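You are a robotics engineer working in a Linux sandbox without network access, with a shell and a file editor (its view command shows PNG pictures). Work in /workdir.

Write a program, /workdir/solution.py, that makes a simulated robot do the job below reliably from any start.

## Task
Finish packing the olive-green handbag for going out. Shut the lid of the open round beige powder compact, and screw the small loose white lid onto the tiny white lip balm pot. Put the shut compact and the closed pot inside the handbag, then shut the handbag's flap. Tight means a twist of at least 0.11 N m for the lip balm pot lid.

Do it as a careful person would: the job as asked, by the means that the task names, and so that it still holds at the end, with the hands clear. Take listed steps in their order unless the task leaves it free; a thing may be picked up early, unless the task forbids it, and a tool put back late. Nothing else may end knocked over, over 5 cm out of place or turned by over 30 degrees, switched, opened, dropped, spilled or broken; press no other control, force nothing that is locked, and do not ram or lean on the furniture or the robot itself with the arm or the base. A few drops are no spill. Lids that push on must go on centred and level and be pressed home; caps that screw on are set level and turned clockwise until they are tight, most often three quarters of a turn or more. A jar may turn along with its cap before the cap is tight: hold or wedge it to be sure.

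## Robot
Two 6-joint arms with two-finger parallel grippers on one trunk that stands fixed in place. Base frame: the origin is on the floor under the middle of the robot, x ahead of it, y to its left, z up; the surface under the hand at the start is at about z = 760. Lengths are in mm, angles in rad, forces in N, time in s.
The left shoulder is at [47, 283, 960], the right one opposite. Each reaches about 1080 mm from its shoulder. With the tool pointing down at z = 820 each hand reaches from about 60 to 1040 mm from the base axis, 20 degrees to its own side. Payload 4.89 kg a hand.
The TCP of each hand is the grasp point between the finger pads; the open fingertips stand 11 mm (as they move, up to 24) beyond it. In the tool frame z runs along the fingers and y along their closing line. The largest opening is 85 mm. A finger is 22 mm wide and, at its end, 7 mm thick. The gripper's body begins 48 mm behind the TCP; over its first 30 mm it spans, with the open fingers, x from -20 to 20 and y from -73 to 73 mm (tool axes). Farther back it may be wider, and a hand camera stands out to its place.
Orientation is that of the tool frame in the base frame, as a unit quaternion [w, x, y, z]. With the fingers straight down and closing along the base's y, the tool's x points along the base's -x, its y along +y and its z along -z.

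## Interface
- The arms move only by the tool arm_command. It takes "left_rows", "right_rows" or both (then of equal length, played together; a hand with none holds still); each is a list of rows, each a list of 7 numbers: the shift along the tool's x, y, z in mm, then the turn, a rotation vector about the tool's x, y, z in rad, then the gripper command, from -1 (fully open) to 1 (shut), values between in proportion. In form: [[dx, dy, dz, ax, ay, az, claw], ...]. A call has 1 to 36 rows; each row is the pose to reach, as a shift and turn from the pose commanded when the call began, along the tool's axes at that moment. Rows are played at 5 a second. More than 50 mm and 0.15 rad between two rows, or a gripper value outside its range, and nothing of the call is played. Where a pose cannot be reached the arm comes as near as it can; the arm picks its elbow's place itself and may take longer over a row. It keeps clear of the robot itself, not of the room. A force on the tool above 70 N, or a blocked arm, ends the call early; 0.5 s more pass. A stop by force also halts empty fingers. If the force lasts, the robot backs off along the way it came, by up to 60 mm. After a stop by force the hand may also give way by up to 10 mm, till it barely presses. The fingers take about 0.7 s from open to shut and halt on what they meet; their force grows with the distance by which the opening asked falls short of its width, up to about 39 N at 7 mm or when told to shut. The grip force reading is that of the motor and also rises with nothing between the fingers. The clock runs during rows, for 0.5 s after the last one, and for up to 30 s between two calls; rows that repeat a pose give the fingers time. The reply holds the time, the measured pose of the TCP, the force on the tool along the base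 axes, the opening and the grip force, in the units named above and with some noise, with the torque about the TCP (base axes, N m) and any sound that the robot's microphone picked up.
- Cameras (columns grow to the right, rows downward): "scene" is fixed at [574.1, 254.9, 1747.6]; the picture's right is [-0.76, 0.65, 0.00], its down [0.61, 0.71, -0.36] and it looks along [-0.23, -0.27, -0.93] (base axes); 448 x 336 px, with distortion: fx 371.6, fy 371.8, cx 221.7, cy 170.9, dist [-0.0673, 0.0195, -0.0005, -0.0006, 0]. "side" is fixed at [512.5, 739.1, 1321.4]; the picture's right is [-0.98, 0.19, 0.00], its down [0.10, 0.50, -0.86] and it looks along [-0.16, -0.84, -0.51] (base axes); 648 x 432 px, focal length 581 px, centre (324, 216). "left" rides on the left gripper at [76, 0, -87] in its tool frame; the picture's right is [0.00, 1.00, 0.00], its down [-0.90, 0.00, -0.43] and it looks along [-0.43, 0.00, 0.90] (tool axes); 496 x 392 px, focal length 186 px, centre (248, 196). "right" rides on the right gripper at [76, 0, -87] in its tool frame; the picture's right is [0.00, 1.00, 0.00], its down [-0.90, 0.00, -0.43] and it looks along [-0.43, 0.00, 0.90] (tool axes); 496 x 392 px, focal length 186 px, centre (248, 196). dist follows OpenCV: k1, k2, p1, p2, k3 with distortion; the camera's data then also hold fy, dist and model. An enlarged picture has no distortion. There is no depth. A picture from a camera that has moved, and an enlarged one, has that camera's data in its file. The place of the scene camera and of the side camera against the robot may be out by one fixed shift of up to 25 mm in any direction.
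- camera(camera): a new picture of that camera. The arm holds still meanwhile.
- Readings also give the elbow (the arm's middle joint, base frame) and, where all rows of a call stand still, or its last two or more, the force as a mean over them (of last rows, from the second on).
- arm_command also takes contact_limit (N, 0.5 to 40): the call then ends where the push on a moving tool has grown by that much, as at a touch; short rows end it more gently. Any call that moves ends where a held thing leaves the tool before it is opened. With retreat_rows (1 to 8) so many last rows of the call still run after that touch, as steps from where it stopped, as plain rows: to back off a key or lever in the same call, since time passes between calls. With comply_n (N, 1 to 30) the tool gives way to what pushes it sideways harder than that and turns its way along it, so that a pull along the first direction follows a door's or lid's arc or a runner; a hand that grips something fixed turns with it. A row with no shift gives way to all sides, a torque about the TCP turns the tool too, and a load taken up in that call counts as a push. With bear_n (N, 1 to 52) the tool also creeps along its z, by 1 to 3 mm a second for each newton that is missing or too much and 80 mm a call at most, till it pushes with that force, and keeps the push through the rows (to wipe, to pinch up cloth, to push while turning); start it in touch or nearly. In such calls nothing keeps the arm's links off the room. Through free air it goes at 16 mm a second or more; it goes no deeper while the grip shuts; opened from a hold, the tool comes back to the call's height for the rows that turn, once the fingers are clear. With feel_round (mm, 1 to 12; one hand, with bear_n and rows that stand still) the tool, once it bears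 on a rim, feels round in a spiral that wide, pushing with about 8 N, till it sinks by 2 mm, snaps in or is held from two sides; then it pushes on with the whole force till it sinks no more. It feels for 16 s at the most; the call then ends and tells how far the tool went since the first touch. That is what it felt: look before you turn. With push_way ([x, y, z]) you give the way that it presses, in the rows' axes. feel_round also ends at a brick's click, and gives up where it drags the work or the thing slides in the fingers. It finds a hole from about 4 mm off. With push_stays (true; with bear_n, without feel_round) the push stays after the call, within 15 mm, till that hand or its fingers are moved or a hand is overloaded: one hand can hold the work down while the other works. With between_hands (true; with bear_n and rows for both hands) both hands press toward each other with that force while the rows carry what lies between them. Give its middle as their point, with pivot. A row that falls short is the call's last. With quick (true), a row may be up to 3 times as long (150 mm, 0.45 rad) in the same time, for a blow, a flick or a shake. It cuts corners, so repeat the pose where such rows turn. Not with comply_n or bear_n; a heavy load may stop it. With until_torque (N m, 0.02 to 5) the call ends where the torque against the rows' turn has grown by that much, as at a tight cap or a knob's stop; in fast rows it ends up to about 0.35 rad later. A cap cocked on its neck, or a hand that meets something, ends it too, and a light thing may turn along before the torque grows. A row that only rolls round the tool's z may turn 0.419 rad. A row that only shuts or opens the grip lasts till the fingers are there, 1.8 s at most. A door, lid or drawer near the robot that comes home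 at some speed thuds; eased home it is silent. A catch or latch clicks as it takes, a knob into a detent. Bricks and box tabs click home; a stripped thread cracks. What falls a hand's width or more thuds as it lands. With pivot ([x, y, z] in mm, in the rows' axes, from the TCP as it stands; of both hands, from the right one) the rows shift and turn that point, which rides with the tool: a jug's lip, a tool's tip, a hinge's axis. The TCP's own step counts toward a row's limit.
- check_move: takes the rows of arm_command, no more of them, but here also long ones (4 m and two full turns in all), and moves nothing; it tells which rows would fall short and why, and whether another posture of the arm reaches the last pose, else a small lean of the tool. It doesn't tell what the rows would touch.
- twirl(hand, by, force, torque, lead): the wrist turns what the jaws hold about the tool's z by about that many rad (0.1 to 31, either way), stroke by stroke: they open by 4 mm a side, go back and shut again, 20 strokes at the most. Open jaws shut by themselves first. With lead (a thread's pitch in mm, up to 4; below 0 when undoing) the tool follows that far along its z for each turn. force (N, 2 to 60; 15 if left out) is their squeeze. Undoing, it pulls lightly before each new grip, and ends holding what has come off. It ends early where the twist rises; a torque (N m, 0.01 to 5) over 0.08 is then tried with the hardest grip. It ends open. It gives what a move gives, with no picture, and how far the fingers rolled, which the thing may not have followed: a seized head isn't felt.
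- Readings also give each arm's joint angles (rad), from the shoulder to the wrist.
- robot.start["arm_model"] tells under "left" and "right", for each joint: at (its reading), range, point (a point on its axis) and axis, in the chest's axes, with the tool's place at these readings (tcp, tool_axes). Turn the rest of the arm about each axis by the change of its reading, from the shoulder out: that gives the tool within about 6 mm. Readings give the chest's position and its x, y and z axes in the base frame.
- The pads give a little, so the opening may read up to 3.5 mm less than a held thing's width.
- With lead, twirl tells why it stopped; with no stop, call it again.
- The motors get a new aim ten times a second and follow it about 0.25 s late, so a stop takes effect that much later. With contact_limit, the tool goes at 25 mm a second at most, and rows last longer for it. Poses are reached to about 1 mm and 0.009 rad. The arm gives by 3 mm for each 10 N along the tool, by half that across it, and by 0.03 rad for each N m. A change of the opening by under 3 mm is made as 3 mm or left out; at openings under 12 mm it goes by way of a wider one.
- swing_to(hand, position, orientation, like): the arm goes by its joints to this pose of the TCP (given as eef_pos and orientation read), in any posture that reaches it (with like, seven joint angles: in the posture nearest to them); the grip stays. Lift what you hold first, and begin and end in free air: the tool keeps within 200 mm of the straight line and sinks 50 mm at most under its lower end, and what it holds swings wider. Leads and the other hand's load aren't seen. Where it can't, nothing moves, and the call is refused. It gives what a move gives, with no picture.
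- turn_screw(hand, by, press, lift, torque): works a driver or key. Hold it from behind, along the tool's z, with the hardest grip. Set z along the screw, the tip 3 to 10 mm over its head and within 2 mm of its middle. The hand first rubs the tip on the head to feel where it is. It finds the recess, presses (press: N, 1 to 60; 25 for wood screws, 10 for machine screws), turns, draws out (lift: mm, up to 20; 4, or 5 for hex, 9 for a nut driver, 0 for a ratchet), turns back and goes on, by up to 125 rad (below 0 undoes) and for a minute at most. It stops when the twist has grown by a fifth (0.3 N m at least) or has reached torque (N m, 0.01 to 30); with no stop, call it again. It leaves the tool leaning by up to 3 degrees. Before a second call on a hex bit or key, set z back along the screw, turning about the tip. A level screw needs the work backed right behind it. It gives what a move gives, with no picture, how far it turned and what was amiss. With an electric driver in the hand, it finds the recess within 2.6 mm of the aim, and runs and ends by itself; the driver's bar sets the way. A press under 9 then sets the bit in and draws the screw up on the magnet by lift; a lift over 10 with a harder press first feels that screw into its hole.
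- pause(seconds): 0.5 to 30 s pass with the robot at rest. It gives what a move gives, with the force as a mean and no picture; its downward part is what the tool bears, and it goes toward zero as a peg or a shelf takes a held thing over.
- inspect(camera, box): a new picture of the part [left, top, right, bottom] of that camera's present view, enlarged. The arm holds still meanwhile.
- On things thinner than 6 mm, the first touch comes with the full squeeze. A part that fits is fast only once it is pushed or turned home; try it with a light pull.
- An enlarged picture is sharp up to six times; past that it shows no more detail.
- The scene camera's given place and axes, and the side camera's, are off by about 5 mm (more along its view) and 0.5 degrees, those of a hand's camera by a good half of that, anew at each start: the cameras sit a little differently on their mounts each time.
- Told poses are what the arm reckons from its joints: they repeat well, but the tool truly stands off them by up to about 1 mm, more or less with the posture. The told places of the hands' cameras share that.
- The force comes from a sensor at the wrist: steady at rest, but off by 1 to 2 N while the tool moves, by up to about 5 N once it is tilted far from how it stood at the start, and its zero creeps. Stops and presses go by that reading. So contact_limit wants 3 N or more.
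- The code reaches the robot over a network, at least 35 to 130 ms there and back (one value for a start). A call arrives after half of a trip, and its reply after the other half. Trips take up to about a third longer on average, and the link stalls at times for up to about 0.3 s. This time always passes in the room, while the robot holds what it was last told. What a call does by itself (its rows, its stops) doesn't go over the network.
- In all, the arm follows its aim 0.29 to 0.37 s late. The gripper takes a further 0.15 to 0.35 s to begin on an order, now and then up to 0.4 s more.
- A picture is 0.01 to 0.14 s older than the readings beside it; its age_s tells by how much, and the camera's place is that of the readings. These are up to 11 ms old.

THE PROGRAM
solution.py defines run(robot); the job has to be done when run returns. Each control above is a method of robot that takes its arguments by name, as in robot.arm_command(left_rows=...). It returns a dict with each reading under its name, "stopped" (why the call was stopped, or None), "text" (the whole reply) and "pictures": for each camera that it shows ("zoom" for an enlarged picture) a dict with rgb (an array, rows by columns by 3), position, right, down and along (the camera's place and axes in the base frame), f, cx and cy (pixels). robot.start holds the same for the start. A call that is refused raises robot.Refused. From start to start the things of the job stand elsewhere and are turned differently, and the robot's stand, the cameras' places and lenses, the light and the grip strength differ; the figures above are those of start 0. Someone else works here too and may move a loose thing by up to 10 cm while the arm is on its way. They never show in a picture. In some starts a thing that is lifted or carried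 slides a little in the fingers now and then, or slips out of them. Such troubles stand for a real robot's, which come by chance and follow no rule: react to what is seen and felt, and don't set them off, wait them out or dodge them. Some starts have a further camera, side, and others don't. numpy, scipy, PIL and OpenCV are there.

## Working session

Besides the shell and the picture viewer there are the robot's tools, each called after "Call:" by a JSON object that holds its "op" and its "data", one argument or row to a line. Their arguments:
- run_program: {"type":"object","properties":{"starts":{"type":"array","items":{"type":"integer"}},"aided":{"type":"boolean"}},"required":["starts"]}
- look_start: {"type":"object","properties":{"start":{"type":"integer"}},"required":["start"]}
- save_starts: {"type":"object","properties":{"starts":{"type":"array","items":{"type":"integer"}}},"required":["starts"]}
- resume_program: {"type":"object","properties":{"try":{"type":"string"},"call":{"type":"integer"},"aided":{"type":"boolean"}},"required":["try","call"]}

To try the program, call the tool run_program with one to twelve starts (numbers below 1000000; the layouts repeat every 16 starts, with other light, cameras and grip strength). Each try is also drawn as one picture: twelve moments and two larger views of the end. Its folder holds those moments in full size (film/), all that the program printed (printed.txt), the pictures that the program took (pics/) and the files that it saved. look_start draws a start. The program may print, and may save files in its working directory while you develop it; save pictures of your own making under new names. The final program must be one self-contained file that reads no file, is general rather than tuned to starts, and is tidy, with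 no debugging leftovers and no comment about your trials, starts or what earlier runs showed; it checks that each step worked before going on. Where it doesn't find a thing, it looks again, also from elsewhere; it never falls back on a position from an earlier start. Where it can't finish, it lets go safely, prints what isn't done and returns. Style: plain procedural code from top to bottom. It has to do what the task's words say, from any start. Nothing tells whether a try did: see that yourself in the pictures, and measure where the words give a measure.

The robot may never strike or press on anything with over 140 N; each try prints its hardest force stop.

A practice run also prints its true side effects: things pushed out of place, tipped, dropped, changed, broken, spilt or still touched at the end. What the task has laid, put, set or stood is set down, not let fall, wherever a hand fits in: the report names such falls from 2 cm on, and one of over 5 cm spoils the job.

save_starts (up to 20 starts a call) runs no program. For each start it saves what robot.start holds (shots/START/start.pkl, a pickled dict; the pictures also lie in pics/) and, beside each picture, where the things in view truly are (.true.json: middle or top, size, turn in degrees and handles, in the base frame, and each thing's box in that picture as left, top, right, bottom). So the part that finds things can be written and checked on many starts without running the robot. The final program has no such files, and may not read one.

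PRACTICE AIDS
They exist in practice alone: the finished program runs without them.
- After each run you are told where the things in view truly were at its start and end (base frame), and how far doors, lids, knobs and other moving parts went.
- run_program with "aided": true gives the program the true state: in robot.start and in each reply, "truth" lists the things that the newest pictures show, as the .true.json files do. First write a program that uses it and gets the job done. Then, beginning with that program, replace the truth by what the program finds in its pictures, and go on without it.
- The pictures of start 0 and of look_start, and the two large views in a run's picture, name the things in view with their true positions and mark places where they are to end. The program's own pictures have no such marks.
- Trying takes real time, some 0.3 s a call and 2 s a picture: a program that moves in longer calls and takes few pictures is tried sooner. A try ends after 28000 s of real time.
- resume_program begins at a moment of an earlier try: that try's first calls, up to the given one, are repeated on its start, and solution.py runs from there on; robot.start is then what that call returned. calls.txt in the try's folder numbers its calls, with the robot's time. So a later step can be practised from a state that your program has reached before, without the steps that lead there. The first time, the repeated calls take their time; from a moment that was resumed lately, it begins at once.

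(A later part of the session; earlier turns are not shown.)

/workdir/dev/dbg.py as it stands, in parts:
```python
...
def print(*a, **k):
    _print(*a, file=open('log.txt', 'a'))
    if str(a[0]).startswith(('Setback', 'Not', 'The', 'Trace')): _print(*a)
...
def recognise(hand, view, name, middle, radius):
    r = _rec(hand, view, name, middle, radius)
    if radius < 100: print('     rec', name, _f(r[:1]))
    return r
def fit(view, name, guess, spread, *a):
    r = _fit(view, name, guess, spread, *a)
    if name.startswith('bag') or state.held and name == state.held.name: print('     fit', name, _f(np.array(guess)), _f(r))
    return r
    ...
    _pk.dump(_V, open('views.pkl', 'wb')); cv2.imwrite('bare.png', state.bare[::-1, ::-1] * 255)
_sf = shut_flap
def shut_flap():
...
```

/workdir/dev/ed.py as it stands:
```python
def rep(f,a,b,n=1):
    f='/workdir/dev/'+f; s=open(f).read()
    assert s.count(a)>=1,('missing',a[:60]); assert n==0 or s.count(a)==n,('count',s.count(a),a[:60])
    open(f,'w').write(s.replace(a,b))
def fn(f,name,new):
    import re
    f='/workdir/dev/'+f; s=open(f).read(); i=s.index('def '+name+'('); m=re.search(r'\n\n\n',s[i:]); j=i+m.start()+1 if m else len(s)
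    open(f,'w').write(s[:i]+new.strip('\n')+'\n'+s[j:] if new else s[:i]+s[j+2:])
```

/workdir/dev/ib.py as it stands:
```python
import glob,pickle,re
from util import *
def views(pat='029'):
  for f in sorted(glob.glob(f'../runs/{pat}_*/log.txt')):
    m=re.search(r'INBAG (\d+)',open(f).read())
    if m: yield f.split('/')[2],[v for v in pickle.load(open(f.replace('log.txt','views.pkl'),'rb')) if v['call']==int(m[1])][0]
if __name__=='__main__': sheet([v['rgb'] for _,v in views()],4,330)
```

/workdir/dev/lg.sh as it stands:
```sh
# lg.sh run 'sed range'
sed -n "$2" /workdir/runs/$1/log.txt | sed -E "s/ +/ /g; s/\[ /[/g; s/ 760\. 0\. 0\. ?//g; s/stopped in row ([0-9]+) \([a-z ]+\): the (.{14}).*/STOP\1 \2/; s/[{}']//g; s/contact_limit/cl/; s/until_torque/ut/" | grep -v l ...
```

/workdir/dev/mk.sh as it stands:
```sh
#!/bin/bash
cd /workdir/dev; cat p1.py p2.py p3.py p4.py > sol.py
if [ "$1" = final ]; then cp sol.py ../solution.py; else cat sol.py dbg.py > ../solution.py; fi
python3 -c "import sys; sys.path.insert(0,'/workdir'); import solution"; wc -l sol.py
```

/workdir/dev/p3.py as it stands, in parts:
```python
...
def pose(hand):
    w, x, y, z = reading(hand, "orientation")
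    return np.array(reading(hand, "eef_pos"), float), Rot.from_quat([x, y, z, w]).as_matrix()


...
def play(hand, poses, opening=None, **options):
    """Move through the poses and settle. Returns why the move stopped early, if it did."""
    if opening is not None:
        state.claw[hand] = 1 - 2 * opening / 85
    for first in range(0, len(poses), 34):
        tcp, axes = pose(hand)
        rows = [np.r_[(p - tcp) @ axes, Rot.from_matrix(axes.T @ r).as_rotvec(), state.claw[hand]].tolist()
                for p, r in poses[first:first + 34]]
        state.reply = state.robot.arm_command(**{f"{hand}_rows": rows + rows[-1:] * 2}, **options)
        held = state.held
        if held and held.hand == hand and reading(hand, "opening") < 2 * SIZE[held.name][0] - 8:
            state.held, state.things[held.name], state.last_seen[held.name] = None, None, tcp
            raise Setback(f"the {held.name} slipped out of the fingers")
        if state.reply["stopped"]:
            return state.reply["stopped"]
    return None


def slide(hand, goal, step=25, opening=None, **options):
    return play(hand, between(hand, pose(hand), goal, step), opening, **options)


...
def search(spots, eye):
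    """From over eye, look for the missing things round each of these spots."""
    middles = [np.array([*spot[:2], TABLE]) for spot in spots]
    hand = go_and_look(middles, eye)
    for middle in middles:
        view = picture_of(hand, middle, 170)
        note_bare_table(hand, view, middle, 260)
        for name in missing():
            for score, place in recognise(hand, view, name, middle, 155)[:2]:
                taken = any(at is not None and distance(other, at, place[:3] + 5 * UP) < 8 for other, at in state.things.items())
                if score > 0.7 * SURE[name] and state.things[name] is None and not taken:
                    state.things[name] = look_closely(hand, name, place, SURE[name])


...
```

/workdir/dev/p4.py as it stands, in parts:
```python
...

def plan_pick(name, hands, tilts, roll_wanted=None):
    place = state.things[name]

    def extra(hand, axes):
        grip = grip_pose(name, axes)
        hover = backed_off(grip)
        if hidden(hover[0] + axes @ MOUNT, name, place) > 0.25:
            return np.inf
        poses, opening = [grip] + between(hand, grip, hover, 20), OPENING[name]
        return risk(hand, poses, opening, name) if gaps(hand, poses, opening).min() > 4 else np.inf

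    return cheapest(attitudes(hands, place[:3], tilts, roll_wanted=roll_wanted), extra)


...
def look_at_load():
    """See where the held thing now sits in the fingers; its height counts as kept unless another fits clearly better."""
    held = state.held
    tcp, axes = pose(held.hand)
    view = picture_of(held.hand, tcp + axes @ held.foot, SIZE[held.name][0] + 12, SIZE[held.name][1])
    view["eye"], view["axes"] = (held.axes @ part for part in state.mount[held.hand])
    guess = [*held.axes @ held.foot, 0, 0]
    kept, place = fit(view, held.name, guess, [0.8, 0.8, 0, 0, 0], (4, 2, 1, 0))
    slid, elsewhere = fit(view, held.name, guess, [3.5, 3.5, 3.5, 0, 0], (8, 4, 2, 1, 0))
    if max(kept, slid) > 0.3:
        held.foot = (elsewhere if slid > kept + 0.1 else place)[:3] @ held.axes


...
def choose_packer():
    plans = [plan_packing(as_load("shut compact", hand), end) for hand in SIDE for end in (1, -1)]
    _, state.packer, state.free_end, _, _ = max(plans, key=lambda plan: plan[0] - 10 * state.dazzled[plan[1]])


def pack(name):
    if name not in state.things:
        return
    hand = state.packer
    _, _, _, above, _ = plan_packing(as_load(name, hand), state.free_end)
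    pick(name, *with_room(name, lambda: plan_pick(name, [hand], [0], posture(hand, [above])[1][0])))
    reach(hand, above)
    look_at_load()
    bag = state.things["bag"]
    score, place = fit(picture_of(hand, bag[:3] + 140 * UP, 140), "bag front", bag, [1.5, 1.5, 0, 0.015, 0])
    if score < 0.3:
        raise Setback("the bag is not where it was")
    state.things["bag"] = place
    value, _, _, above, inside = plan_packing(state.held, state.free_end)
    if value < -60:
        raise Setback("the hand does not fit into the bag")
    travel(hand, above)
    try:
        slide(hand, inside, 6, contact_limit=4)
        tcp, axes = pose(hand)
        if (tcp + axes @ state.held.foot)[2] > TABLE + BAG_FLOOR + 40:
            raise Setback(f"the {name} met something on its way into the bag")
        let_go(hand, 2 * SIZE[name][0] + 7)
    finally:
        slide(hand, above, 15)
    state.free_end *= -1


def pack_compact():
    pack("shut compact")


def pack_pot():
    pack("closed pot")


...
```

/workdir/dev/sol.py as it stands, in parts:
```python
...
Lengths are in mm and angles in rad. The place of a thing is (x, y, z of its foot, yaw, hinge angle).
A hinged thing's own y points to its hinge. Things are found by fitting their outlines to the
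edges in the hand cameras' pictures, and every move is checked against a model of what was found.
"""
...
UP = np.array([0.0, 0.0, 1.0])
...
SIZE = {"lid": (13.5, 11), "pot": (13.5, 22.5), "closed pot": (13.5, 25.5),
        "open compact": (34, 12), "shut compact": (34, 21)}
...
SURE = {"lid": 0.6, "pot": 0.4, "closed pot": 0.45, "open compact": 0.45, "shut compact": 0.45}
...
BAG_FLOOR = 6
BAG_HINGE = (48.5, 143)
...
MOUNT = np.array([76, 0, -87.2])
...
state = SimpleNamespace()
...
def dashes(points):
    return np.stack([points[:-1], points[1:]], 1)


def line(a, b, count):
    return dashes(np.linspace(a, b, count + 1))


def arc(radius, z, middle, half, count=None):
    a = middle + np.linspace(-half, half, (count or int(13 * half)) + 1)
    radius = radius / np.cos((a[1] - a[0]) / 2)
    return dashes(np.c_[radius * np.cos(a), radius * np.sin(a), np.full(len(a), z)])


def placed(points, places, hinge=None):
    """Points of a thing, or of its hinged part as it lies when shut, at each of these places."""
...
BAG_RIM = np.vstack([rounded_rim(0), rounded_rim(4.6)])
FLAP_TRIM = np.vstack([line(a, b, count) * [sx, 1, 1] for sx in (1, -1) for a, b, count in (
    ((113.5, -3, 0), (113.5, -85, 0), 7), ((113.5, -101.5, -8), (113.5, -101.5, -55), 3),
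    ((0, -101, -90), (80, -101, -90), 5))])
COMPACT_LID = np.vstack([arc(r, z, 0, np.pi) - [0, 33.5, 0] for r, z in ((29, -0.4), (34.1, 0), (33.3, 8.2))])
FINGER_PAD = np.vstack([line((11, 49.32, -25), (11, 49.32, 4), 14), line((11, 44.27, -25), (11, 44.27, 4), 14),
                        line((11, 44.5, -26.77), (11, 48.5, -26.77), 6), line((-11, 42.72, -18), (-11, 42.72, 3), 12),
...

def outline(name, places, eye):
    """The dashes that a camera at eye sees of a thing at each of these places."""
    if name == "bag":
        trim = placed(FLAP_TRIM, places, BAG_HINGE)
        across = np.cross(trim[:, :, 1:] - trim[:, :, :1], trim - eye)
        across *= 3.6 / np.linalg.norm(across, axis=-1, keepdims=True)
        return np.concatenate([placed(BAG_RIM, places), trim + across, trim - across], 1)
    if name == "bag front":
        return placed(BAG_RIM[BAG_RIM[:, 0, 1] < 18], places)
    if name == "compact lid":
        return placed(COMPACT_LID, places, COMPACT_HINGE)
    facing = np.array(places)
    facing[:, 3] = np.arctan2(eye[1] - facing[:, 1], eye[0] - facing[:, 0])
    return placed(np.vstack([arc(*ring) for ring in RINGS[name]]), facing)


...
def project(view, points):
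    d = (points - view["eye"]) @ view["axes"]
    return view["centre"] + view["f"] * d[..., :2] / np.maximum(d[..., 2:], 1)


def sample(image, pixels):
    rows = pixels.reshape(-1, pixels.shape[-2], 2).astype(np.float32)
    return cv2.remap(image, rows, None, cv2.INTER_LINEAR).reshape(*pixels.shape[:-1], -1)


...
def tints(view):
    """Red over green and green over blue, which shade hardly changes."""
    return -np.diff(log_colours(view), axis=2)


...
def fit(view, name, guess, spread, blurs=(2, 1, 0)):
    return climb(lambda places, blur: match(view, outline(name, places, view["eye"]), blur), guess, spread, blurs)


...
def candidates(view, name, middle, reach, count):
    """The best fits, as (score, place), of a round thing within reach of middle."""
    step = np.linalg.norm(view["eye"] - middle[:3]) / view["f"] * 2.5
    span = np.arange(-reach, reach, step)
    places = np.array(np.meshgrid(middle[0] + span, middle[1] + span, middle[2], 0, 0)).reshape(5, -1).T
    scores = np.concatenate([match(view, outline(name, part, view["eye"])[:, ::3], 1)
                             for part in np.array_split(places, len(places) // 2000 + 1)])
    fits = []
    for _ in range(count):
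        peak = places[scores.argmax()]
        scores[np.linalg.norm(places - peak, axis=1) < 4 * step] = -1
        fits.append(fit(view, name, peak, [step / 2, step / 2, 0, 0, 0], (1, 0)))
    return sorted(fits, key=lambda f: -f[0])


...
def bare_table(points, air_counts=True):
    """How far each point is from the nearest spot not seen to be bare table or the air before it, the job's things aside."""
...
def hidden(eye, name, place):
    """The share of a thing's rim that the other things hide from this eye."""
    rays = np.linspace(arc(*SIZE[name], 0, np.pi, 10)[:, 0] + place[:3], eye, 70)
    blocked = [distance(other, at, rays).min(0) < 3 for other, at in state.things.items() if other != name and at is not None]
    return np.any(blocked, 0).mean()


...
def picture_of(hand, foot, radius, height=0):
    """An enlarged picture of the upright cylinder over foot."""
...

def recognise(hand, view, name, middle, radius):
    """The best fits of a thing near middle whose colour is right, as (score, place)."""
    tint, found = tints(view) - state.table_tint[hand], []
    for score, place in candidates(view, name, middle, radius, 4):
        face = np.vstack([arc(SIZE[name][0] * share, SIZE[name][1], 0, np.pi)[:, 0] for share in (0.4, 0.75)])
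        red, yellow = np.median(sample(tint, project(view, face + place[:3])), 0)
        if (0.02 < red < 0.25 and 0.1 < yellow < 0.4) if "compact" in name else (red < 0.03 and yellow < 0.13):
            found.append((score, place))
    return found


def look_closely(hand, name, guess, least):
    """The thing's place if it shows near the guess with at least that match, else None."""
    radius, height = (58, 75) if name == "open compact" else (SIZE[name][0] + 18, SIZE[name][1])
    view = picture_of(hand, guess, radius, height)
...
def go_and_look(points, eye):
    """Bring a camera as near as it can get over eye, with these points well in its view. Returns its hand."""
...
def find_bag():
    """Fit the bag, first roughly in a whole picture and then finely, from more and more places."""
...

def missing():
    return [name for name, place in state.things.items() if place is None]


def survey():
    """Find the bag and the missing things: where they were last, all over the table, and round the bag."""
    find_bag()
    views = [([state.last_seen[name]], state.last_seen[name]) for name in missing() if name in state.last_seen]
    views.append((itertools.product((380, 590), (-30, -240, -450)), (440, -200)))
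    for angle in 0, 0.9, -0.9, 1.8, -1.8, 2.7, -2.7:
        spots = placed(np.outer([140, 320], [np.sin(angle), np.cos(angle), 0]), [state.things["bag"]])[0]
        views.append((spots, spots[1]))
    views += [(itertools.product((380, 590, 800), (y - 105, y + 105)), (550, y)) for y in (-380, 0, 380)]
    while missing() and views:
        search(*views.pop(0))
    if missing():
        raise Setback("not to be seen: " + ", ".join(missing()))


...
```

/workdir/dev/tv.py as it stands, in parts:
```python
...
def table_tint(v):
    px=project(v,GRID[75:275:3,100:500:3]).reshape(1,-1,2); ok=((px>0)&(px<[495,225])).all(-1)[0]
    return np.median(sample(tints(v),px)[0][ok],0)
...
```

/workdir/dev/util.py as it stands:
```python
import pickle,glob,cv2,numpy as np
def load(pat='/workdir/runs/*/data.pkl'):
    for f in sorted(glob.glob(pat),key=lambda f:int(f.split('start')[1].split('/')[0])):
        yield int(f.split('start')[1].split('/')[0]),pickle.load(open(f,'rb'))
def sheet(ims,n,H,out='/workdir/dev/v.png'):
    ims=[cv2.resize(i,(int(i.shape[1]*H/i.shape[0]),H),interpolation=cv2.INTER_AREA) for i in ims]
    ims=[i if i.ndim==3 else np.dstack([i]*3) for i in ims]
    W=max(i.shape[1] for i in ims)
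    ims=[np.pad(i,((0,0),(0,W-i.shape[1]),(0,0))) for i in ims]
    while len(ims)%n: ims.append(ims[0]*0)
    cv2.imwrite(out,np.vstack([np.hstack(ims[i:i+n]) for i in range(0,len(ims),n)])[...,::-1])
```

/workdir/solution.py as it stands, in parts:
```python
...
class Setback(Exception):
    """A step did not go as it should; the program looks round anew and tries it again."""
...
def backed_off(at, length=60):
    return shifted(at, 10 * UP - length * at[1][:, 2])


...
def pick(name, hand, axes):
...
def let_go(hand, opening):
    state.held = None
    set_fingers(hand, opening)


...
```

View /workdir/dev/v.png

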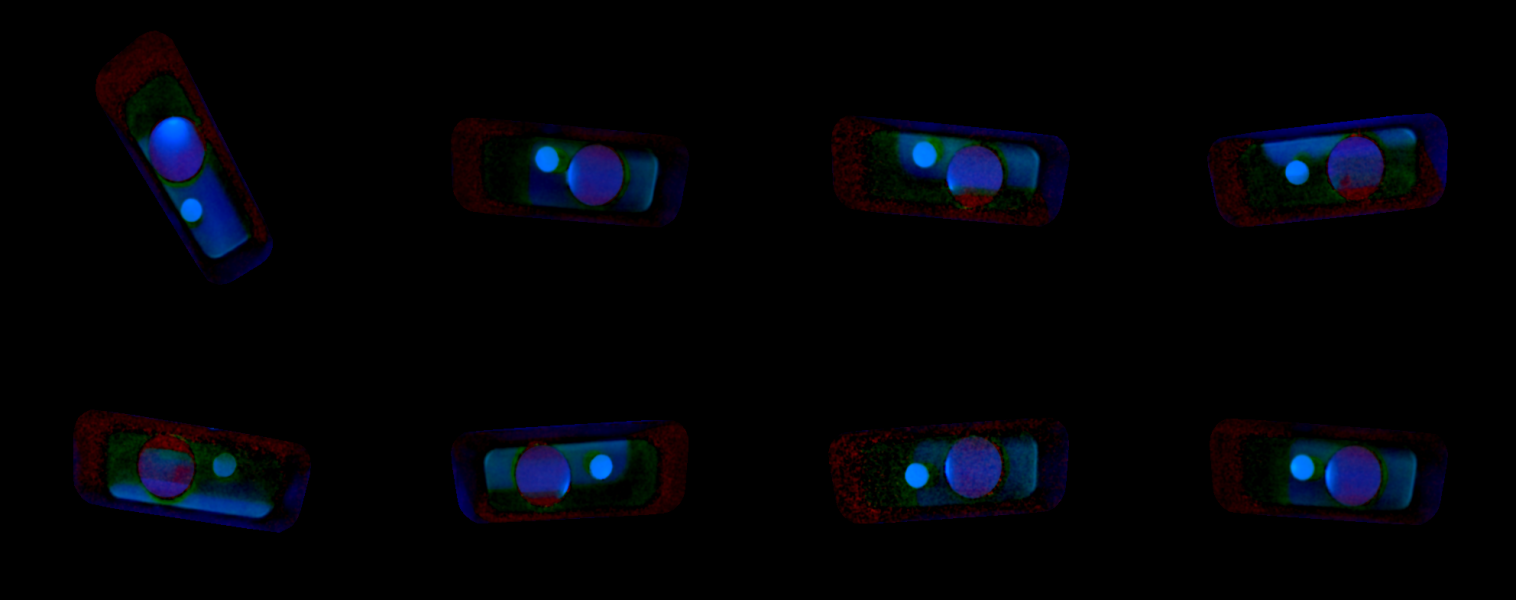

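```bash
cd /workdir/dev; cat > e3.py <<'EOF'
from ed import rep,fn
rep('p1.py','''FINGER_PAD =''','''POT_ENDS = np.vstack([arc(12.8, z, -np.pi / 2, 1.2, 9) for z in (-12.7, 12.7)])
POT_AXIS = line((0, 0, -11), (0, 0, 11), 9)
FINGER_PAD =''')
rep('p1.py','''def outline(name''','''def flanks(axis, radius, eye):
    """The two edges that an eye sees of a rod that runs along these dashes."""
    across = np.cross(axis[:, :, 1:] - axis[:, :, :1], axis - eye)
    across *= radius / np.linalg.norm(across, axis=-1, keepdims=True)
    return np.concatenate([axis + across, axis - across], 1)


def outline(name''')
rep('p1.py','''        trim = placed(FLAP_TRIM, places, BAG_HINGE)
        across = np.cross(trim[:, :, 1:] - trim[:, :, :1], trim - eye)
        across *= 3.6 / np.linalg.norm(across, axis=-1, keepdims=True)
        return np.concatenate([placed(BAG_RIM, places), trim + across, trim - across], 1)
''','''        return np.concatenate([placed(BAG_RIM, places), flanks(placed(FLAP_TRIM, places, BAG_HINGE), 3.6, eye)], 1)
    if name == "tipped pot":
        ends, axis = (placed(part, places, (0, 13.5)) for part in (POT_ENDS, POT_AXIS))
        return np.concatenate([ends, flanks(axis, 13.5, eye)], 1)
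''')
rep('p1.py','''    places = np.array(np.meshgrid(middle[0] + span, middle[1] + span, middle[2], 0, 0)).reshape(5, -1).T
''','''    tipped = name == "tipped pot"
    yaws = np.arange(10 if tipped else 1) * np.pi / 10
    places = np.array(np.meshgrid(middle[0] + span, middle[1] + span, middle[2], yaws, tipped * np.pi / 2)).reshape(5, -1).T
''')
rep('p1.py','''np.linalg.norm(places - peak, axis=1) < 4 * step''','''np.linalg.norm((places - peak)[:, :2], axis=1) < 4 * step''')
rep('p1.py','''[step / 2, step / 2, 0, 0, 0], (1, 0)))
    return sorted(fits, key=lambda f: -f[0])''','''[step / 2, step / 2, 0, 0.1 * tipped, 0], (1, 0)))
    return fits''')
rep('p1.py','''A hinged thing's own y points to its hinge. Things are found by fitting their outlines to the
edges in the hand cameras' pictures, and every move is checked against a model of what was found.''','''A hinged thing's own y points to its hinge; a pot on its side lies along y and has a right angle as
its last figure. Things are found by fitting their outlines to the edges in the hand cameras'
pictures, and every move is checked against a model of what was found.''')
fn('p3.py','recognise','''
def recognise(hand, view, name, middle, radius):
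    """The best fits of a thing near middle whose colour is right, as (score, place)."""
    tint, found = tints(view) - state.table_tint[hand], []
    fits = candidates(view, name, middle, radius, 4)
    if name == "closed pot" and name in state.last_seen:
        fits += candidates(view, "tipped pot", middle, radius, 4)
    for score, place in sorted(fits, key=lambda f: -f[0]):
        face = np.vstack([arc(SIZE[name][0] * share, SIZE[name][1], 0, np.pi)[:, 0] for share in (0.4, 0.75)])
        red, yellow = np.median(sample(tint, project(view, face + place[:3])), 0)
        if (0.02 < red < 0.25 and 0.1 < yellow < 0.4) if "compact" in name else (red < 0.03 and yellow < 0.13):
            found.append((score, place))
    return found
''')
rep('p3.py','''def missing():''','''def lies_in_bag(name):
    floor = state.things["bag"][:3] + BAG_FLOOR * UP
    hand = go_and_look([floor], floor)
    for score, place in recognise(hand, picture_of(hand, floor, 115, 30), name, floor, 100):
        x, y, _ = Rot.from_euler("z", -state.things["bag"][3]).apply(place[:3] - floor)
        if score > 0.75 * SURE[name] and abs(x) < 102 and abs(y) < 32:
            return True
    return False


def missing():''')
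rep('p3.py','''    """Find the bag and the missing things: where they were last, all over the table, and round the bag."""
    find_bag()
''','''    """Find the bag and the missing things: in it, where they were last, all over the table, and round the bag."""
    find_bag()
    for name in missing():
        if name in ("shut compact", "closed pot") and lies_in_bag(name):
            del state.things[name]
''')
rep('p4.py','''        if hidden(hover[0] + axes @ MOUNT, name, place) > 0.25:
            return np.inf
''','''        misses_ends = is_tipped(name, place) and abs(axes[:2, 0] @ [np.cos(place[3]), np.sin(place[3])]) < 0.99 * abs(axes[2, 2])
        if misses_ends or hidden(hover[0] + axes @ MOUNT, name, place) > 0.25:
            return np.inf
''')
rep('p4.py','''def plan_pick(''','''def is_tipped(name, place):
    return name == "closed pot" and place[4] > 1


def plan_pick(''')
rep('p4.py','''    guess = [*held.axes @ held.foot, 0, 0]
    kept, place = fit(view, held.name, guess, [0.8, 0.8, 0, 0, 0], (4, 2, 1, 0))
    slid, elsewhere = fit(view, held.name, guess,''','''    shape = "tipped pot" if is_tipped(held.name, held.place) else held.name
    guess = [*held.axes @ held.foot, *held.place[3:]]
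    kept, place = fit(view, shape, guess, [0.8, 0.8, 0, 0, 0], (4, 2, 1, 0))
    slid, elsewhere = fit(view, shape, guess,''')
rep('p4.py','''def pack(name):''','''def pack(name, end):''')
rep('p4.py','''hand), state.free_end)''','''hand), end)''')
rep('p4.py','''state.held, state.free_end)''','''state.held, end)''')
rep('p4.py','''    state.free_end *= -1
''','')
rep('p4.py','state.free_end','state.roomier_end')
rep('p4.py','pack("shut compact")','pack("shut compact", state.roomier_end)')
rep('p4.py','pack("closed pot")','pack("closed pot", -state.roomier_end)')
s=open('dbg.py').read(); s=s[:s.index('_sf = shut_flap')].replace("name == state.held.name","name in (state.held.name, 'tipped pot')").replace('radius < 100','radius <= 100'); open('dbg.py','w').write(s)
EOF
python3 e3.py; ./mk.sh; cat > t.py <<'EOF'
from ib import *
import sol as S,time
st=S.state; st.last_seen={'closed pot':0}
for n,v in views():
    bag=v['things']['bag']; st.table_tint={'h':v['tint']}; fl=bag[:3]+6*S.UP; o=[]
    for name in 'shut compact','closed pot':
        for sc,p in S.recognise('h',v,name,fl,100):
            x,y,_=S.Rot.from_euler('z',-bag[3]).apply(p[:3]-fl)
            if abs(x)<102 and abs(y)<32: o.append('%s%s %.2f(%d,%d)'%(name[0],'T'*int(p[4]>1),sc,x,y))
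    print(n,*o)
EOF
python3 t.py
```

```text
1106 sol.py
029_start39 s 0.78(-31,0) s 0.28(-70,8) s 0.27(-32,8) c 0.93(34,-21) cT 0.49(35,-21) c 0.40(-51,7) cT 0.35(-50,6)
029_start46 s 0.90(-31,-2) s 0.29(82,2) s 0.26(46,-7) c 0.91(27,-15) cT 0.49(27,-15) c 0.43(13,-14)
029_start49 s 0.79(-29,0) c 0.86(32,-18) cT 0.47(32,-18) c 0.30(22,-23)
029_start50 s 0.90(-32,-1) s 0.31(86,5) s 0.31(-36,-8) c 0.89(37,-3) cT 0.45(37,-3) c 0.31(12,-30)
029_start51 s 0.89(32,-3) s 0.32(-80,3) s 0.27(35,8) c 0.86(-36,-15) cT 0.47(-37,-16)
029_start58 s 0.94(32,-1) c 0.92(-37,-7) cT 0.44(-37,-7) c 0.40(-28,-13)
029_start61 s 0.84(-29,-3) s 0.73(-28,-4) s 0.21(-33,8) c 0.86(38,0) cT 0.50(39,0) cT 0.32(26,1)
029_start62 s 0.82(-29,0) s 0.28(81,7) s 0.26(48,7) c 0.86(32,-6) cT 0.47(32,-5) c 0.37(20,-5)
```

```bash
cd /workdir/dev; python3 - <<'EOF'
from ed import rep
rep('p3.py','if score > 0.75 * SURE[name] and abs(x) < 102','if score > 0.5 and abs(x) < 102')
EOF
cat > hook1.py <<'EOF'
_done = set()
_pc, _lal, _sl = pack_compact, look_at_load, slide
def pack_compact():
    if 'tip' not in _done:
        _done.add('tip'); n = 'closed pot'
        h, ax = plan_pick(n, [state.packer], [40], 0); pick(n, h, ax)
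        ax2 = ax @ Rot.from_euler('y', -75, degrees=True).as_matrix(); p = state.held.place[:3]
        slide(h, (p + 90 * UP, ax2)); slide(h, (p + 36 * UP, ax2)); let_go(h, 50); slide(h, backed_off(pose(h)))
        state.things[n] = None; state.last_seen[n] = p
        raise Setback('test: tipped')
    _pc()
def look_at_load():
    _lal(); n = state.held.name
    if n != 'lid' and n not in _done:
        _done.add(n); h = state.held.hand; let_go(h, 85); state.things[n] = None; state.last_seen[n] = pose(h)[0]
        raise Setback('test: dropped')
_pl2 = play
def play(*a, **k):
    r = _pl2(*a, **k); state.reply['heard'] = None; return r
EOF
./mk.sh; cat hook1.py >> ../solution.py
```

```text
1106 sol.py
```

Call:
{"op": "run_program", "data": {
  "starts": [48,52,53,61],
  "aided": true
}}

```text
start 48: the program ran to its end; ended at 272 s after 115 calls; force stops 0; side effects: none; picture: runs/030_start48/film.png
truly, at the start (base frame, mm): beige compact lid middle [436.0, -206.0, 804.0], turned to 100.1 degrees (shut 0.0, open 120.0); lip balm pot middle [312.0, -124.0, 771.0], turned 81.0 degrees; olive handbag top [573.0, 171.0, 766.0], turned -162.0 degrees; powder compact middle [407.0, -174.0, 766.0], turned -138.0 degrees; olive handbag flap middle [605.0, 74.0, 951.0], turned to 150.0 degrees (shut 0.0, open 150.0); olive handbag middle [573.0, 171.0, 830.0], turned -162.0 degrees
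truly, at the end (base frame, mm): beige compact lid middle [567.0, 170.0, 783.0], turned to -0.0 degrees (shut 0.0, open 120.0); lip balm pot middle [658.0, 232.0, 779.0], turned 110.0 degrees; olive handbag top [572.0, 173.0, 766.0], turned -162.0 degrees; powder compact middle [567.0, 170.0, 772.0], turned -128.0 degrees; olive handbag flap middle [566.0, 194.0, 888.0], turned to -0.0 degrees (shut 0.0, open 150.0)
truly, parts that move: beige compact lid turns from 0 (shut) to 120 (open) degrees: 100.1 at the start, -0 to 100.1 on the way, -0 at the end; olive handbag flap turns from 0 (shut) to 150 (open) degrees: 150 at the start, -0 to 150 on the way, -0 at the end; nude eyeshadow palette lid turns from 0 (shut) to 120 (open) degrees: -0 at the start, -0 to -0 on the way, -0 at the end; pink compact lid turns from 0 (shut) to 120 (open) degrees: -0 at the start, -0 to -0 on the way, -0 at the end; binder clip lever turns from 0 (shut) to 41 (open) degrees: -0 at the start, -0 to -0 on the way, -0 at the end; rose eyeshadow palette lid turns from 0 (shut) to 120 (open) degrees: -0 at the start, -0 to -0 on the way, -0 at the end; kitchen scale tare button slides from 0 (shut) to 2 (open) mm: -0 at the start, -0 to -0 on the way, -0 at the end
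Setback: test: tipped
Setback: test: dropped
Setback: test: dropped
The handbag is packed and shut.

start 52: the program ran to its end; ended at 282 s after 128 calls; force stops 0; side effects: none; picture: runs/030_start52/film.png
truly, at the start (base frame, mm): beige compact lid middle [479.0, -153.0, 804.0], turned to 100.1 degrees (shut 0.0, open 120.0); lip balm pot middle [428.0, -88.0, 771.0], turned -3.0 degrees; olive handbag top [569.0, 96.0, 766.0], turned 51.0 degrees; powder compact middle [467.0, -195.0, 766.0], turned -15.0 degrees; olive handbag flap middle [490.0, 161.0, 951.0], turned to 150.0 degrees (shut 0.0, open 150.0); olive handbag middle [569.0, 96.0, 830.0], turned 51.0 degrees; nude eyeshadow palette lid middle [610.0, -190.0, 771.0], turned to -0.0 degrees (shut 0.0, open 120.0); nude eyeshadow palette middle [610.0, -190.0, 764.0], turned -98.0 degrees
truly, at the end (base frame, mm): beige compact lid middle [543.0, 66.0, 783.0], turned to -0.0 degrees (shut 0.0, open 120.0); lip balm pot middle [634.0, 166.0, 780.0], turned -48.0 degrees; olive handbag top [570.0, 95.0, 766.0], turned 51.0 degrees; powder compact middle [543.0, 66.0, 772.0], turned 65.0 degrees; olive handbag flap middle [587.0, 81.0, 888.0], turned to -0.0 degrees (shut 0.0, open 150.0)
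truly, parts that move: beige compact lid turns from 0 (shut) to 120 (open) degrees: 100.1 at the start, -0 to 100.1 on the way, -0 at the end; olive handbag flap turns from 0 (shut) to 150 (open) degrees: 150 at the start, -0 to 150 on the way, -0 at the end; nude eyeshadow palette lid turns from 0 (shut) to 120 (open) degrees: -0 at the start, -0 to -0 on the way, -0 at the end; binder clip lever turns from 0 (shut) to 41 (open) degrees: -0 at the start, -0 to -0 on the way, -0 at the end; rose eyeshadow palette lid turns from 0 (shut) to 120 (open) degrees: -0 at the start, -0 to -0 on the way, -0 at the end; kitchen scale tare button slides from 0 (shut) to 2 (open) mm: -0 at the start, -0 to -0 on the way, -0 at the end; water spray bottle trigger turns from 0 (shut) to 20 (open) degrees: -0 at the start, -0 to -0 on the way, -0 at the end; desk fan vanes turns from 0 (shut) to 180 (open) degrees: -0 at the start, -0 to -0 on the way, -0 at the end
Setback: test: tipped
Setback: test: dropped
Setback: the closed pot slipped out of the fingers
Setback: test: dropped
The handbag is packed and shut.

start 53: the program ran to its end; ended at 346 s after 166 calls; force stops 0; side effects: none; picture: runs/030_start53/film.png
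truly, at the start (base frame, mm): beige compact lid middle [528.0, -153.0, 804.0], turned to 100.1 degrees (shut 0.0, open 120.0); lip balm pot middle [324.0, -108.0, 771.0], turned -91.0 degrees; olive handbag top [593.0, 214.0, 766.0], turned -155.0 degrees; powder compact middle [489.0, -173.0, 766.0], turned -63.0 degrees; olive handbag flap middle [637.0, 121.0, 950.0], turned to 150.0 degrees (shut 0.0, open 150.0); olive handbag middle [593.0, 214.0, 830.0], turned -155.0 degrees
truly, at the end (base frame, mm): beige compact lid middle [589.0, 209.0, 784.0], turned to -0.0 degrees (shut 0.0, open 120.0); lip balm pot middle [407.0, 187.0, 771.0], turned 78.0 degrees; olive handbag top [593.0, 214.0, 766.0], turned -155.0 degrees; powder compact middle [589.0, 209.0, 772.0], turned 7.0 degrees; olive handbag flap middle [637.0, 121.0, 950.0], turned to 150.0 degrees (shut 0.0, open 150.0)
truly, parts that move: beige compact lid turns from 0 (shut) to 120 (open) degrees: 100.1 at the start, -0 to 100.1 on the way, -0 at the end; olive handbag flap turns from 0 (shut) to 150 (open) degrees: 150 at the start, 150 to 150 on the way, 150 at the end; desk fan vanes turns from 0 (shut) to 180 (open) degrees: -0 at the start, -0 to -0 on the way, -0 at the end; nude eyeshadow palette lid turns from 0 (shut) to 120 (open) degrees: -0 at the start, -0 to -0 on the way, -0 at the end; binder clip lever turns from 0 (shut) to 41 (open) degrees: -0 at the start, -0 to -0 on the way, -0 at the end; rose eyeshadow palette lid turns from 0 (shut) to 120 (open) degrees: -0 at the start, -0 to -0 on the way, -0 at the end; pink compact lid turns from 0 (shut) to 120 (open) degrees: -0 at the start, -0 to -0 on the way, -0 at the end; water spray bottle trigger turns from 0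 (shut) to 20 (open) degrees: -0 at the start, -0 to -0 on the way, -0 at the end
Setback: test: tipped
Setback: test: dropped
Setback: the closed pot slipped out of the fingers
Setback: the closed pot is not where it was
Setback: the fingers did not get the closed pot
Setback: the closed pot is not where it was
Setback: the fingers did not get the closed pot
Setback: the right hand did not get where it was sent (None)
Not done: packing the pot, shutting the flap

start 61: the program ran to its end; ended at 272 s after 115 calls; force stops 0; side effects: none; picture: runs/030_start61/film.png
truly, at the start (base frame, mm): beige compact lid middle [529.0, -331.0, 804.0], turned to 100.1 degrees (shut 0.0, open 120.0); lip balm pot middle [455.0, -76.0, 771.0], turned 177.0 degrees; olive handbag top [669.0, 167.0, 766.0], turned -176.0 degrees; powder compact middle [500.0, -298.0, 766.0], turned -139.0 degrees; olive handbag flap middle [675.0, 65.0, 951.0], turned to 150.0 degrees (shut 0.0, open 150.0); olive handbag middle [669.0, 167.0, 830.0], turned -176.0 degrees
truly, at the end (base frame, mm): beige compact lid middle [698.0, 170.0, 783.0], turned to -0.0 degrees (shut 0.0, open 120.0); lip balm pot middle [586.0, 158.0, 780.0], turned -79.0 degrees; olive handbag top [669.0, 169.0, 766.0], turned -177.0 degrees; powder compact middle [698.0, 170.0, 772.0], turned -39.0 degrees; olive handbag flap middle [667.0, 190.0, 888.0], turned to -0.0 degrees (shut 0.0, open 150.0)
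truly, parts that move: beige compact lid turns from 0 (shut) to 120 (open) degrees: 100.1 at the start, -0 to 100.1 on the way, -0 at the end; olive handbag flap turns from 0 (shut) to 150 (open) degrees: 150 at the start, -0 to 150 on the way, -0 at the end; nude eyeshadow palette lid turns from 0 (shut) to 120 (open) degrees: -0 at the start, -0 to -0 on the way, -0 at the end; pink compact lid turns from 0 (shut) to 120 (open) degrees: -0 at the start, -0 to -0 on the way, -0 at the end; binder clip lever turns from 0 (shut) to 41 (open) degrees: -0 at the start, -0 to -0 on the way, -0 at the end; rose eyeshadow palette lid turns from 0 (shut) to 120 (open) degrees: -0 at the start, -0 to -0 on the way, -0 at the end; kitchen scale tare button slides from 0 (shut) to 2 (open) mm: -0 at the start, -0 to -0 on the way, -0 at the end; water spray bottle trigger turns from 0 (shut) to 20 (open) degrees: -0 at the start, -0 to -0 on the way, -0 at the end
Setback: test: tipped
Setback: test: dropped
Setback: test: dropped
The handbag is packed and shut.
```

```bash
cd /workdir/dev; for s in 48 52 61; do sh lg.sh 030_start$s '/test: tipped/,$p' | grep -E "rec |fit tip|Setb|cl: 5" | cut -c1-110; echo; done; sh lg.sh 030_start53 '/===== pack_pot/,$p' | grep -E "rec |T .*balm pot|Setb|STOP|plan_pick| o 0.0| o 2[0-9]" | grep -v "12[0-9][0-9]\." | sed -E 's/^ T [0-9]+/T/' | uniq | cut -c1-130
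```

```text
Setback: test: tipped
 rec closed pot ()
 rec closed pot ((0.59 [315.3 -136.9 760. 132.5 90. ]))
 rec shut compact ((0.63 [407. -173.4]))
Setback: test: dropped
 rec shut compact ((0.68 [569.1 169.3 766. 0. 0. ]))
 rec closed pot ((0.57 [315. -136.1 760. 43.9 90. ]))
 fit tipped pot [0.2 0. -33.7 43.9 90. ] (0.23 [1.2 1.2 -33.7 43.9 90. ])
 fit tipped pot [0.2 0. -33.7 43.9 90. ] (0.25 [6.6 -3.8 -42.8 43.9 90. ])
Setback: test: dropped
 rec closed pot ((0.51 [656.6 228.5 766. 109.9 90. ]))
#113 t264 l 54 cl: 5 ([483.7 168.4 930.7] R(yaw-70 tilt0)) F [1.0, -0.5, 1.2] Mz 0.01 o 0.0 STOP19 force on th

Setback: test: tipped
 rec closed pot ((0.17 [615. 44.3 766. 0. 0. ]))
 rec closed pot ((0.62 [445.3 -91.8 760. 162. 90. ]))
 rec shut compact ((0.73 [466.9 -195.4]))
Setback: test: dropped
 rec shut compact ((0.76 [543.3 67.4 766. 0. 0. ]))
 rec closed pot ((0.50 [444.1 -91. 760. 72.4 90. ]))
Setback: the closed pot slipped out of the fingers
 rec closed pot ()
 rec closed pot ((0.65 [438.4 -91.2 760. 72.8 90. ]))
 rec closed pot ((0.58 [437.9 -91.1 760. 72.7 90. ]))
 fit tipped pot [-0.9 -0.2 -34.2 72.7 90. ] (0.48 [-0.9 -0.4 -34.2 72.7 90. ])
 fit tipped pot [-0.9 -0.2 -34.2 72.7 90. ] (0.55 [-1.5 -1.2 -32.8 72.7 90. ])
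Setback: test: dropped
 rec closed pot ((0.52 [631. 165. 766. 132. 90.]))
#126 t272 r 53 cl: 5 ([641.8 145.9 930. ] R(yaw139 tilt0)) F [-0.2, -0.5, 1.5] Mz -0.01 o 0.0 STOP19 force on 

Setback: test: tipped
 rec closed pot ()
 rec closed pot ((0.71 [459.7 -89. 760. 17.3 90. ]))
 rec shut compact ((0.67 [500.6 -298.2]))
Setback: test: dropped
 rec shut compact ((0.77 [692.8 169.1 766. 0. 0. ]))
 rec closed pot ((0.68 [459. -89.4 760. 16.9 90. ]))
 fit tipped pot [0.1 -0.7 -34.6 16.9 90. ] (0.32 [-0. 0.3 -34.6 16.9 90. ])
 fit tipped pot [0.1 -0.7 -34.6 16.9 90. ] (0.35 [-1.4 -0.4 -37.4 16.9 90. ])
Setback: test: dropped
 rec closed pot ((0.76 [588.9 156.9 766. 100.9 90. ]))
#113 t263 l 53 cl: 5 ([582.4 187.3 930.8] R(yaw-92 tilt0)) F [0.4, -0.2, 2.3] Mz 0.02 o 0.0 STOP18 force on th

 plan_pick (closed pot (left) (0) 1.12) -> (left R(yaw-50 tilt0)) 0.0s
T balm pot [335.0, -122.0, 774.0] -139.0 90
 rec closed pot ((0.59 [334.5 -119.6 760. 43.1 90. ]))
#95 t190 l 3 ([334.4 -119. 793.7] R(yaw-50 tilt0)) F [0.1, -0.3, 0.8] Mz 0.02 o 27.3 
#96 t193 l 5 ([334.3 -120.3 863.4] R(yaw-50 tilt0)) F [-0.1, -0.3, -0.1] Mz 0.01 o 27.3 
#97 t196 l 17 ([462.2 152. 969.1] R(yaw-59 tilt0)) F [-0.9, -0.2, 0.3] Mz 0.01 o 0.0 STOP11 held thing lef
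Setback: the closed pot slipped out of the fingers
T balm pot [407.0, 187.0, 771.0] 78.0 0
#101 t202 l 8 ([593.2 137.1 1199.9] R(yaw-89 tilt0)) F [-0.6, 0.3, 0.2] Mz 0.0 o 0.0 
T balm pot [407.0, 187.0, 771.0] 78.0 0
 rec closed pot ((0.48 [567.1 312.8 766. 91. 90. ]))
#103 t206 l 13 ([296.7 -186.4 1199.8] R(yaw-119 tilt0)) F [-0.2, 0.0, 0.2] Mz 0.0 o 0.0 
T balm pot [407.0, 187.0, 771.0] 78.0 0
 rec closed pot ((0.53 [189.2 -116.9 760. -0.7 90. ]))
 plan_pick (closed pot (left) (0) 0.96) -> (left R(yaw171 tilt0)) 0.0s
#106 t211 l 13 ([188.8 -115.6 864.7] R(yaw171 tilt0)) F [-0.9, -0.5, 0.0] Mz 0.01 o 0.0 
T balm pot [407.0, 187.0, 771.0] 78.0 0
 rec closed pot ((0.27 [195.5 -128. 760. -0.1 90. ]))
Setback: the closed pot is not where it was
T balm pot [407.0, 187.0, 771.0] 78.0 0
 rec closed pot ((0.49 [566.3 312.9 766. 91. 90. ]))
T balm pot [407.0, 187.0, 771.0] 78.0 0
 rec closed pot ((0.73 [178.1 -245. 760. 89.8 90. ]))
 plan_pick (closed pot (left) (0) 1.10) -> None 0.0s
 plan_pick (closed pot view range(-50, 51, 10)) -> (left R(yaw-91 tilt20)) 0.0s
T balm pot [407.0, 187.0, 771.0] 78.0 0
 rec closed pot ((0.34 [169.2 -240. 760. 89.9 90. ]))
#123 t248 l 3 ([169.1 -228.4 825.6] R(yaw-91 tilt19)) F [-1.1, -0.4, 0.6] Mz 0.06 o 0.0 
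Setback: the fingers did not get the closed pot
T balm pot [407.0, 187.0, 771.0] 78.0 0
 rec closed pot ((0.49 [566.3 312.4 766. 91.6 90. ]))
T balm pot [407.0, 187.0, 771.0] 78.0 0
 rec closed pot ((0.66 [177.1 -319.6 760. 90. 90. ]))
 plan_pick (closed pot (left) (0) 0.99) -> None 0.0s
 plan_pick (closed pot view range(-50, 51, 10)) -> (left R(yaw-93 tilt40)) 0.1s
T balm pot [407.0, 187.0, 771.0] 78.0 0
 rec closed pot ((0.29 [185.9 -326.3 760. 89.7 90. ]))
Setback: the closed pot is not where it was
T balm pot [407.0, 187.0, 771.0] 78.0 0
 rec closed pot ()
T balm pot [407.0, 187.0, 771.0] 78.0 0
 rec closed pot ((0.76 [177.5 -367.9 760. 90.3 90. ]))
 plan_pick (closed pot (left) (0) 1.01) -> None 0.0s
 plan_pick (closed pot view range(-50, 51, 10)) -> (right R(yaw82 tilt50)) 0.2s
T balm pot [407.0, 187.0, 771.0] 78.0 0
 rec closed pot ((0.37 [171.2 -374.6 760. 89.7 90. ]))
#152 t315 r 3 ([178.2 -334. 824.4] R(yaw82 tilt49)) F [2.2, 2.5, 0.8] Mz -0.15 o 0.0 
Setback: the fingers did not get the closed pot
T balm pot [407.0, 187.0, 771.0] 78.0 0
 rec closed pot ((0.49 [566.5 312.1 766. 90.8 90. ]))
T balm pot [407.0, 187.0, 771.0] 78.0 0
 rec closed pot ((0.57 [176.7 -530.8 760. 89.5 90. ]))
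 plan_pick (closed pot (left) (0) 1.05) -> None 0.0s
 plan_pick (closed pot view range(-50, 51, 10)) -> (right R(yaw-88 tilt39)) 0.1s
Setback: the right hand did not get where it was sent (None)
```

```bash
cd /workdir/dev; cat > tp.py <<'EOF'
# tipped pot views with truth
import glob,pickle,re,ast
from util import *
import sol as S
def tv(pat='030'):
  for f in sorted(glob.glob(f'../runs/{pat}_*/log.txt')):
    T={int(m[1]):(ast.literal_eval(m[2]),float(m[3]),m[4]) for m in re.finditer(r'T (\d+) +balm pot (\[.*?\]) (\S+) (\S+)',open(f).read())}
    for v in pickle.load(open(f.replace('log.txt','views.pkl'),'rb')):
        t=T.get(v['call'])
        if t and t[2] not in('0','None') and int(t[2])>70 and np.linalg.norm(np.array(t[0][:2])-v['middle'][:2])<v['radius'] and v['radius']<175: yield f.split('/')[2],v,t
if __name__=='__main__':
    ims=[]
    for n,v,t in tv():
        c=np.array(t[0]); p=S.project(v,c); r=26*v['f']/((c-v['eye'])@v['axes'])[2]
        M=np.array([[r/100,0,p[0]-r],[0,r/100,p[1]-r]]); im=cv2.warpAffine(v['rgb'],M,(200,200),flags=cv2.INTER_CUBIC|cv2.WARP_INVERSE_MAP)
        cv2.putText(im,n[-2:]+' '+str(v['call']),(3,15),0,.5,(255,255,0),1); ims.append(im)
    sheet(ims,8,200)
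EOF
python3 tp.py
```

```text
(no output)
```

View /workdir/dev/v.png

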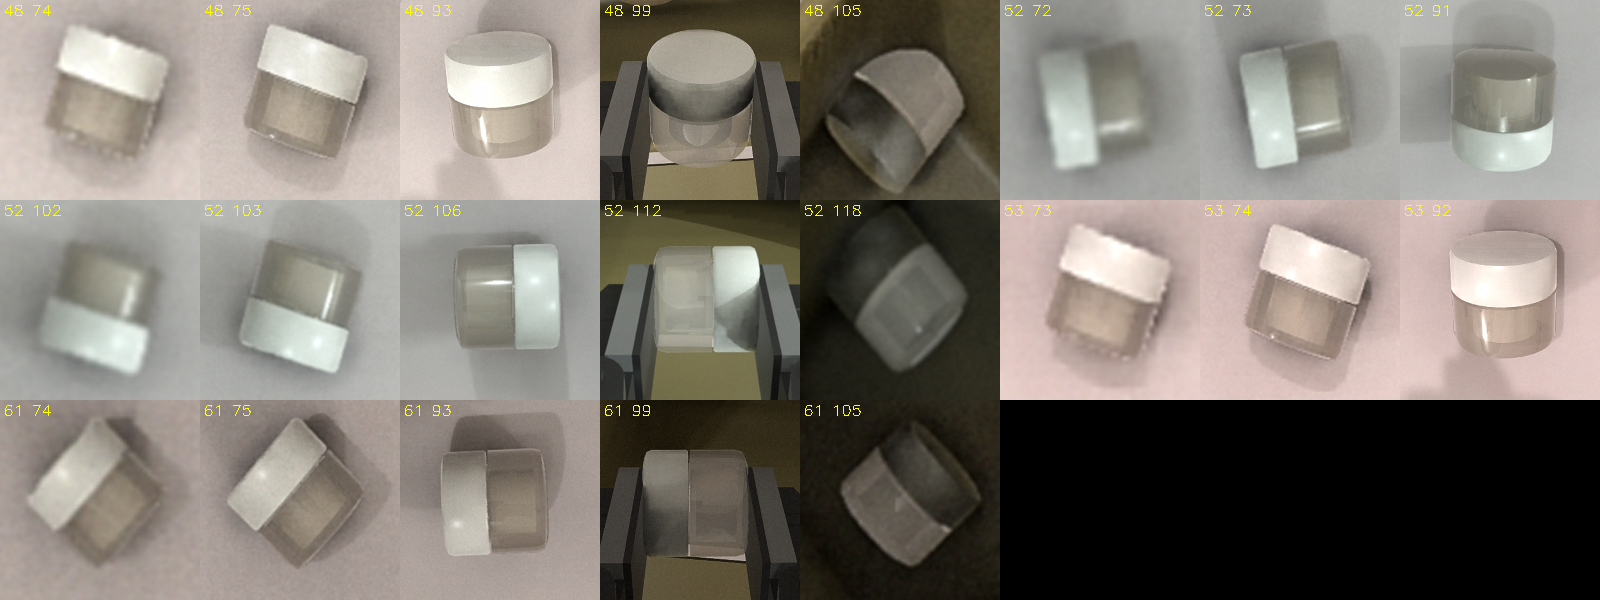

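```bash
cd /workdir/dev; cat > e4.py <<'EOF'
from ed import rep,fn
rep('p1.py','POT_ENDS = np.vstack([arc(12.8, z, -np.pi / 2, 1.2, 9) for z in (-12.7, 12.7)])','POT_HOOPS = np.vstack([arc(r, z, -np.pi / 2, 1.1, 9) for r, z in ((12.5, -12.7), (13.4, 1.9), (13.1, 12.7))])')
rep('p1.py','''ends, axis = (placed(part, places, (0, 13.5)) for part in (POT_ENDS, POT_AXIS))
        return np.concatenate([ends,''','''hoops, axis = (placed(part, places, (0, 13.5)) for part in (POT_HOOPS, POT_AXIS))
        return np.concatenate([hoops,''')
rep('p1.py','np.arange(10 if tipped else 1)','np.arange(20 if tipped else 1)')
rep('p3.py','''                if score > 0.7 * SURE[name] and state.things[name] is None and not taken:''','''                on_table = bare_table(place[:3] + arc(SIZE[name][0] + 30, 0, 0, np.pi)[:, 0], air_counts=False).any()
                if score > 0.7 * SURE[name] and state.things[name] is None and on_table and not taken:''')
rep('p3.py','= None, None, tcp','= None, None, pose(hand)[0]')
EOF
python3 e4.py; ./mk.sh; cat > t.py <<'EOF'
from tp import *
import time
st=S.state; st.last_seen={'closed pot':0}
for n,v,t in tv():
    if v['held']: continue
    st.table_tint={'h':v['tint']}; t0=time.time(); r={170:155,115:100}.get(v['radius'],12)
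    print(n[-2:],v['call'],t[1],['%s%.2f d%d y%d'%('T'*int(p[4]>1),s,np.linalg.norm(p[:2]-t[0][:2]),np.degrees(p[3])) for s,p in S.recognise('h',v,'closed pot',v['middle'],r)[:3]],'%.1f'%(time.time()-t0))
EOF
OMP_NUM_THREADS=1 python3 t.py
```

```text
1107 sol.py
48 74 42.0 ['T0.63 d2 y42', 'T0.51 d16 y221', '0.39 d4 y0'] 1.1
48 75 42.0 ['T0.69 d2 y42', 'T0.43 d16 y41', 'T0.41 d6 y42'] 0.1
48 93 42.0 ['T0.64 d1 y40', 'T0.46 d2 y44', 'T0.39 d2 y217'] 0.3
48 105 110.0 ['T0.58 d2 y110', '0.27 d4 y0'] 0.9
52 72 -110.0 ['T0.60 d1 y69', '0.33 d10 y0'] 1.1
52 73 -110.0 ['T0.67 d1 y70', 'T0.48 d9 y252', 'T0.38 d4 y70'] 0.1
52 91 -110.0 ['T0.45 d8 y249', 'T0.43 d2 y252', 'T0.37 d5 y251'] 0.3
52 102 -107.0 ['T0.63 d1 y72', '0.39 d9 y0'] 1.1
52 103 -107.0 ['T0.68 d1 y72', 'T0.52 d9 y254', 'T0.36 d3 y343'] 0.1
52 106 -107.0 ['T0.62 d2 y72', 'T0.61 d1 y71', 'T0.55 d4 y73'] 0.3
52 118 -48.0 ['T0.61 d2 y312', 'T0.43 d8 y132', '0.31 d2 y0'] 1.0
53 73 -139.0 ['T0.63 d2 y40', 'T0.51 d16 y219', 'T0.44 d110 y270'] 1.1
53 74 -139.0 ['T0.70 d2 y41', 'T0.53 d16 y221', 'T0.36 d8 y221'] 0.1
53 92 -139.0 ['T0.72 d2 y40', 'T0.42 d3 y45', 'T0.40 d2 y217'] 0.3
61 74 17.0 ['T0.63 d1 y16', 'T0.47 d16 y198', '0.40 d2 y0'] 1.0
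61 75 17.0 ['T0.69 d1 y17', 'T0.50 d5 y17', 'T0.36 d9 y196'] 0.1
61 93 17.0 ['T0.60 d1 y16', 'T0.40 d2 y16', 'T0.38 d5 y15'] 0.3
61 105 -79.0 ['T0.78 d2 y280', 'T0.59 d7 y99', '0.30 d2 y0'] 0.8
```

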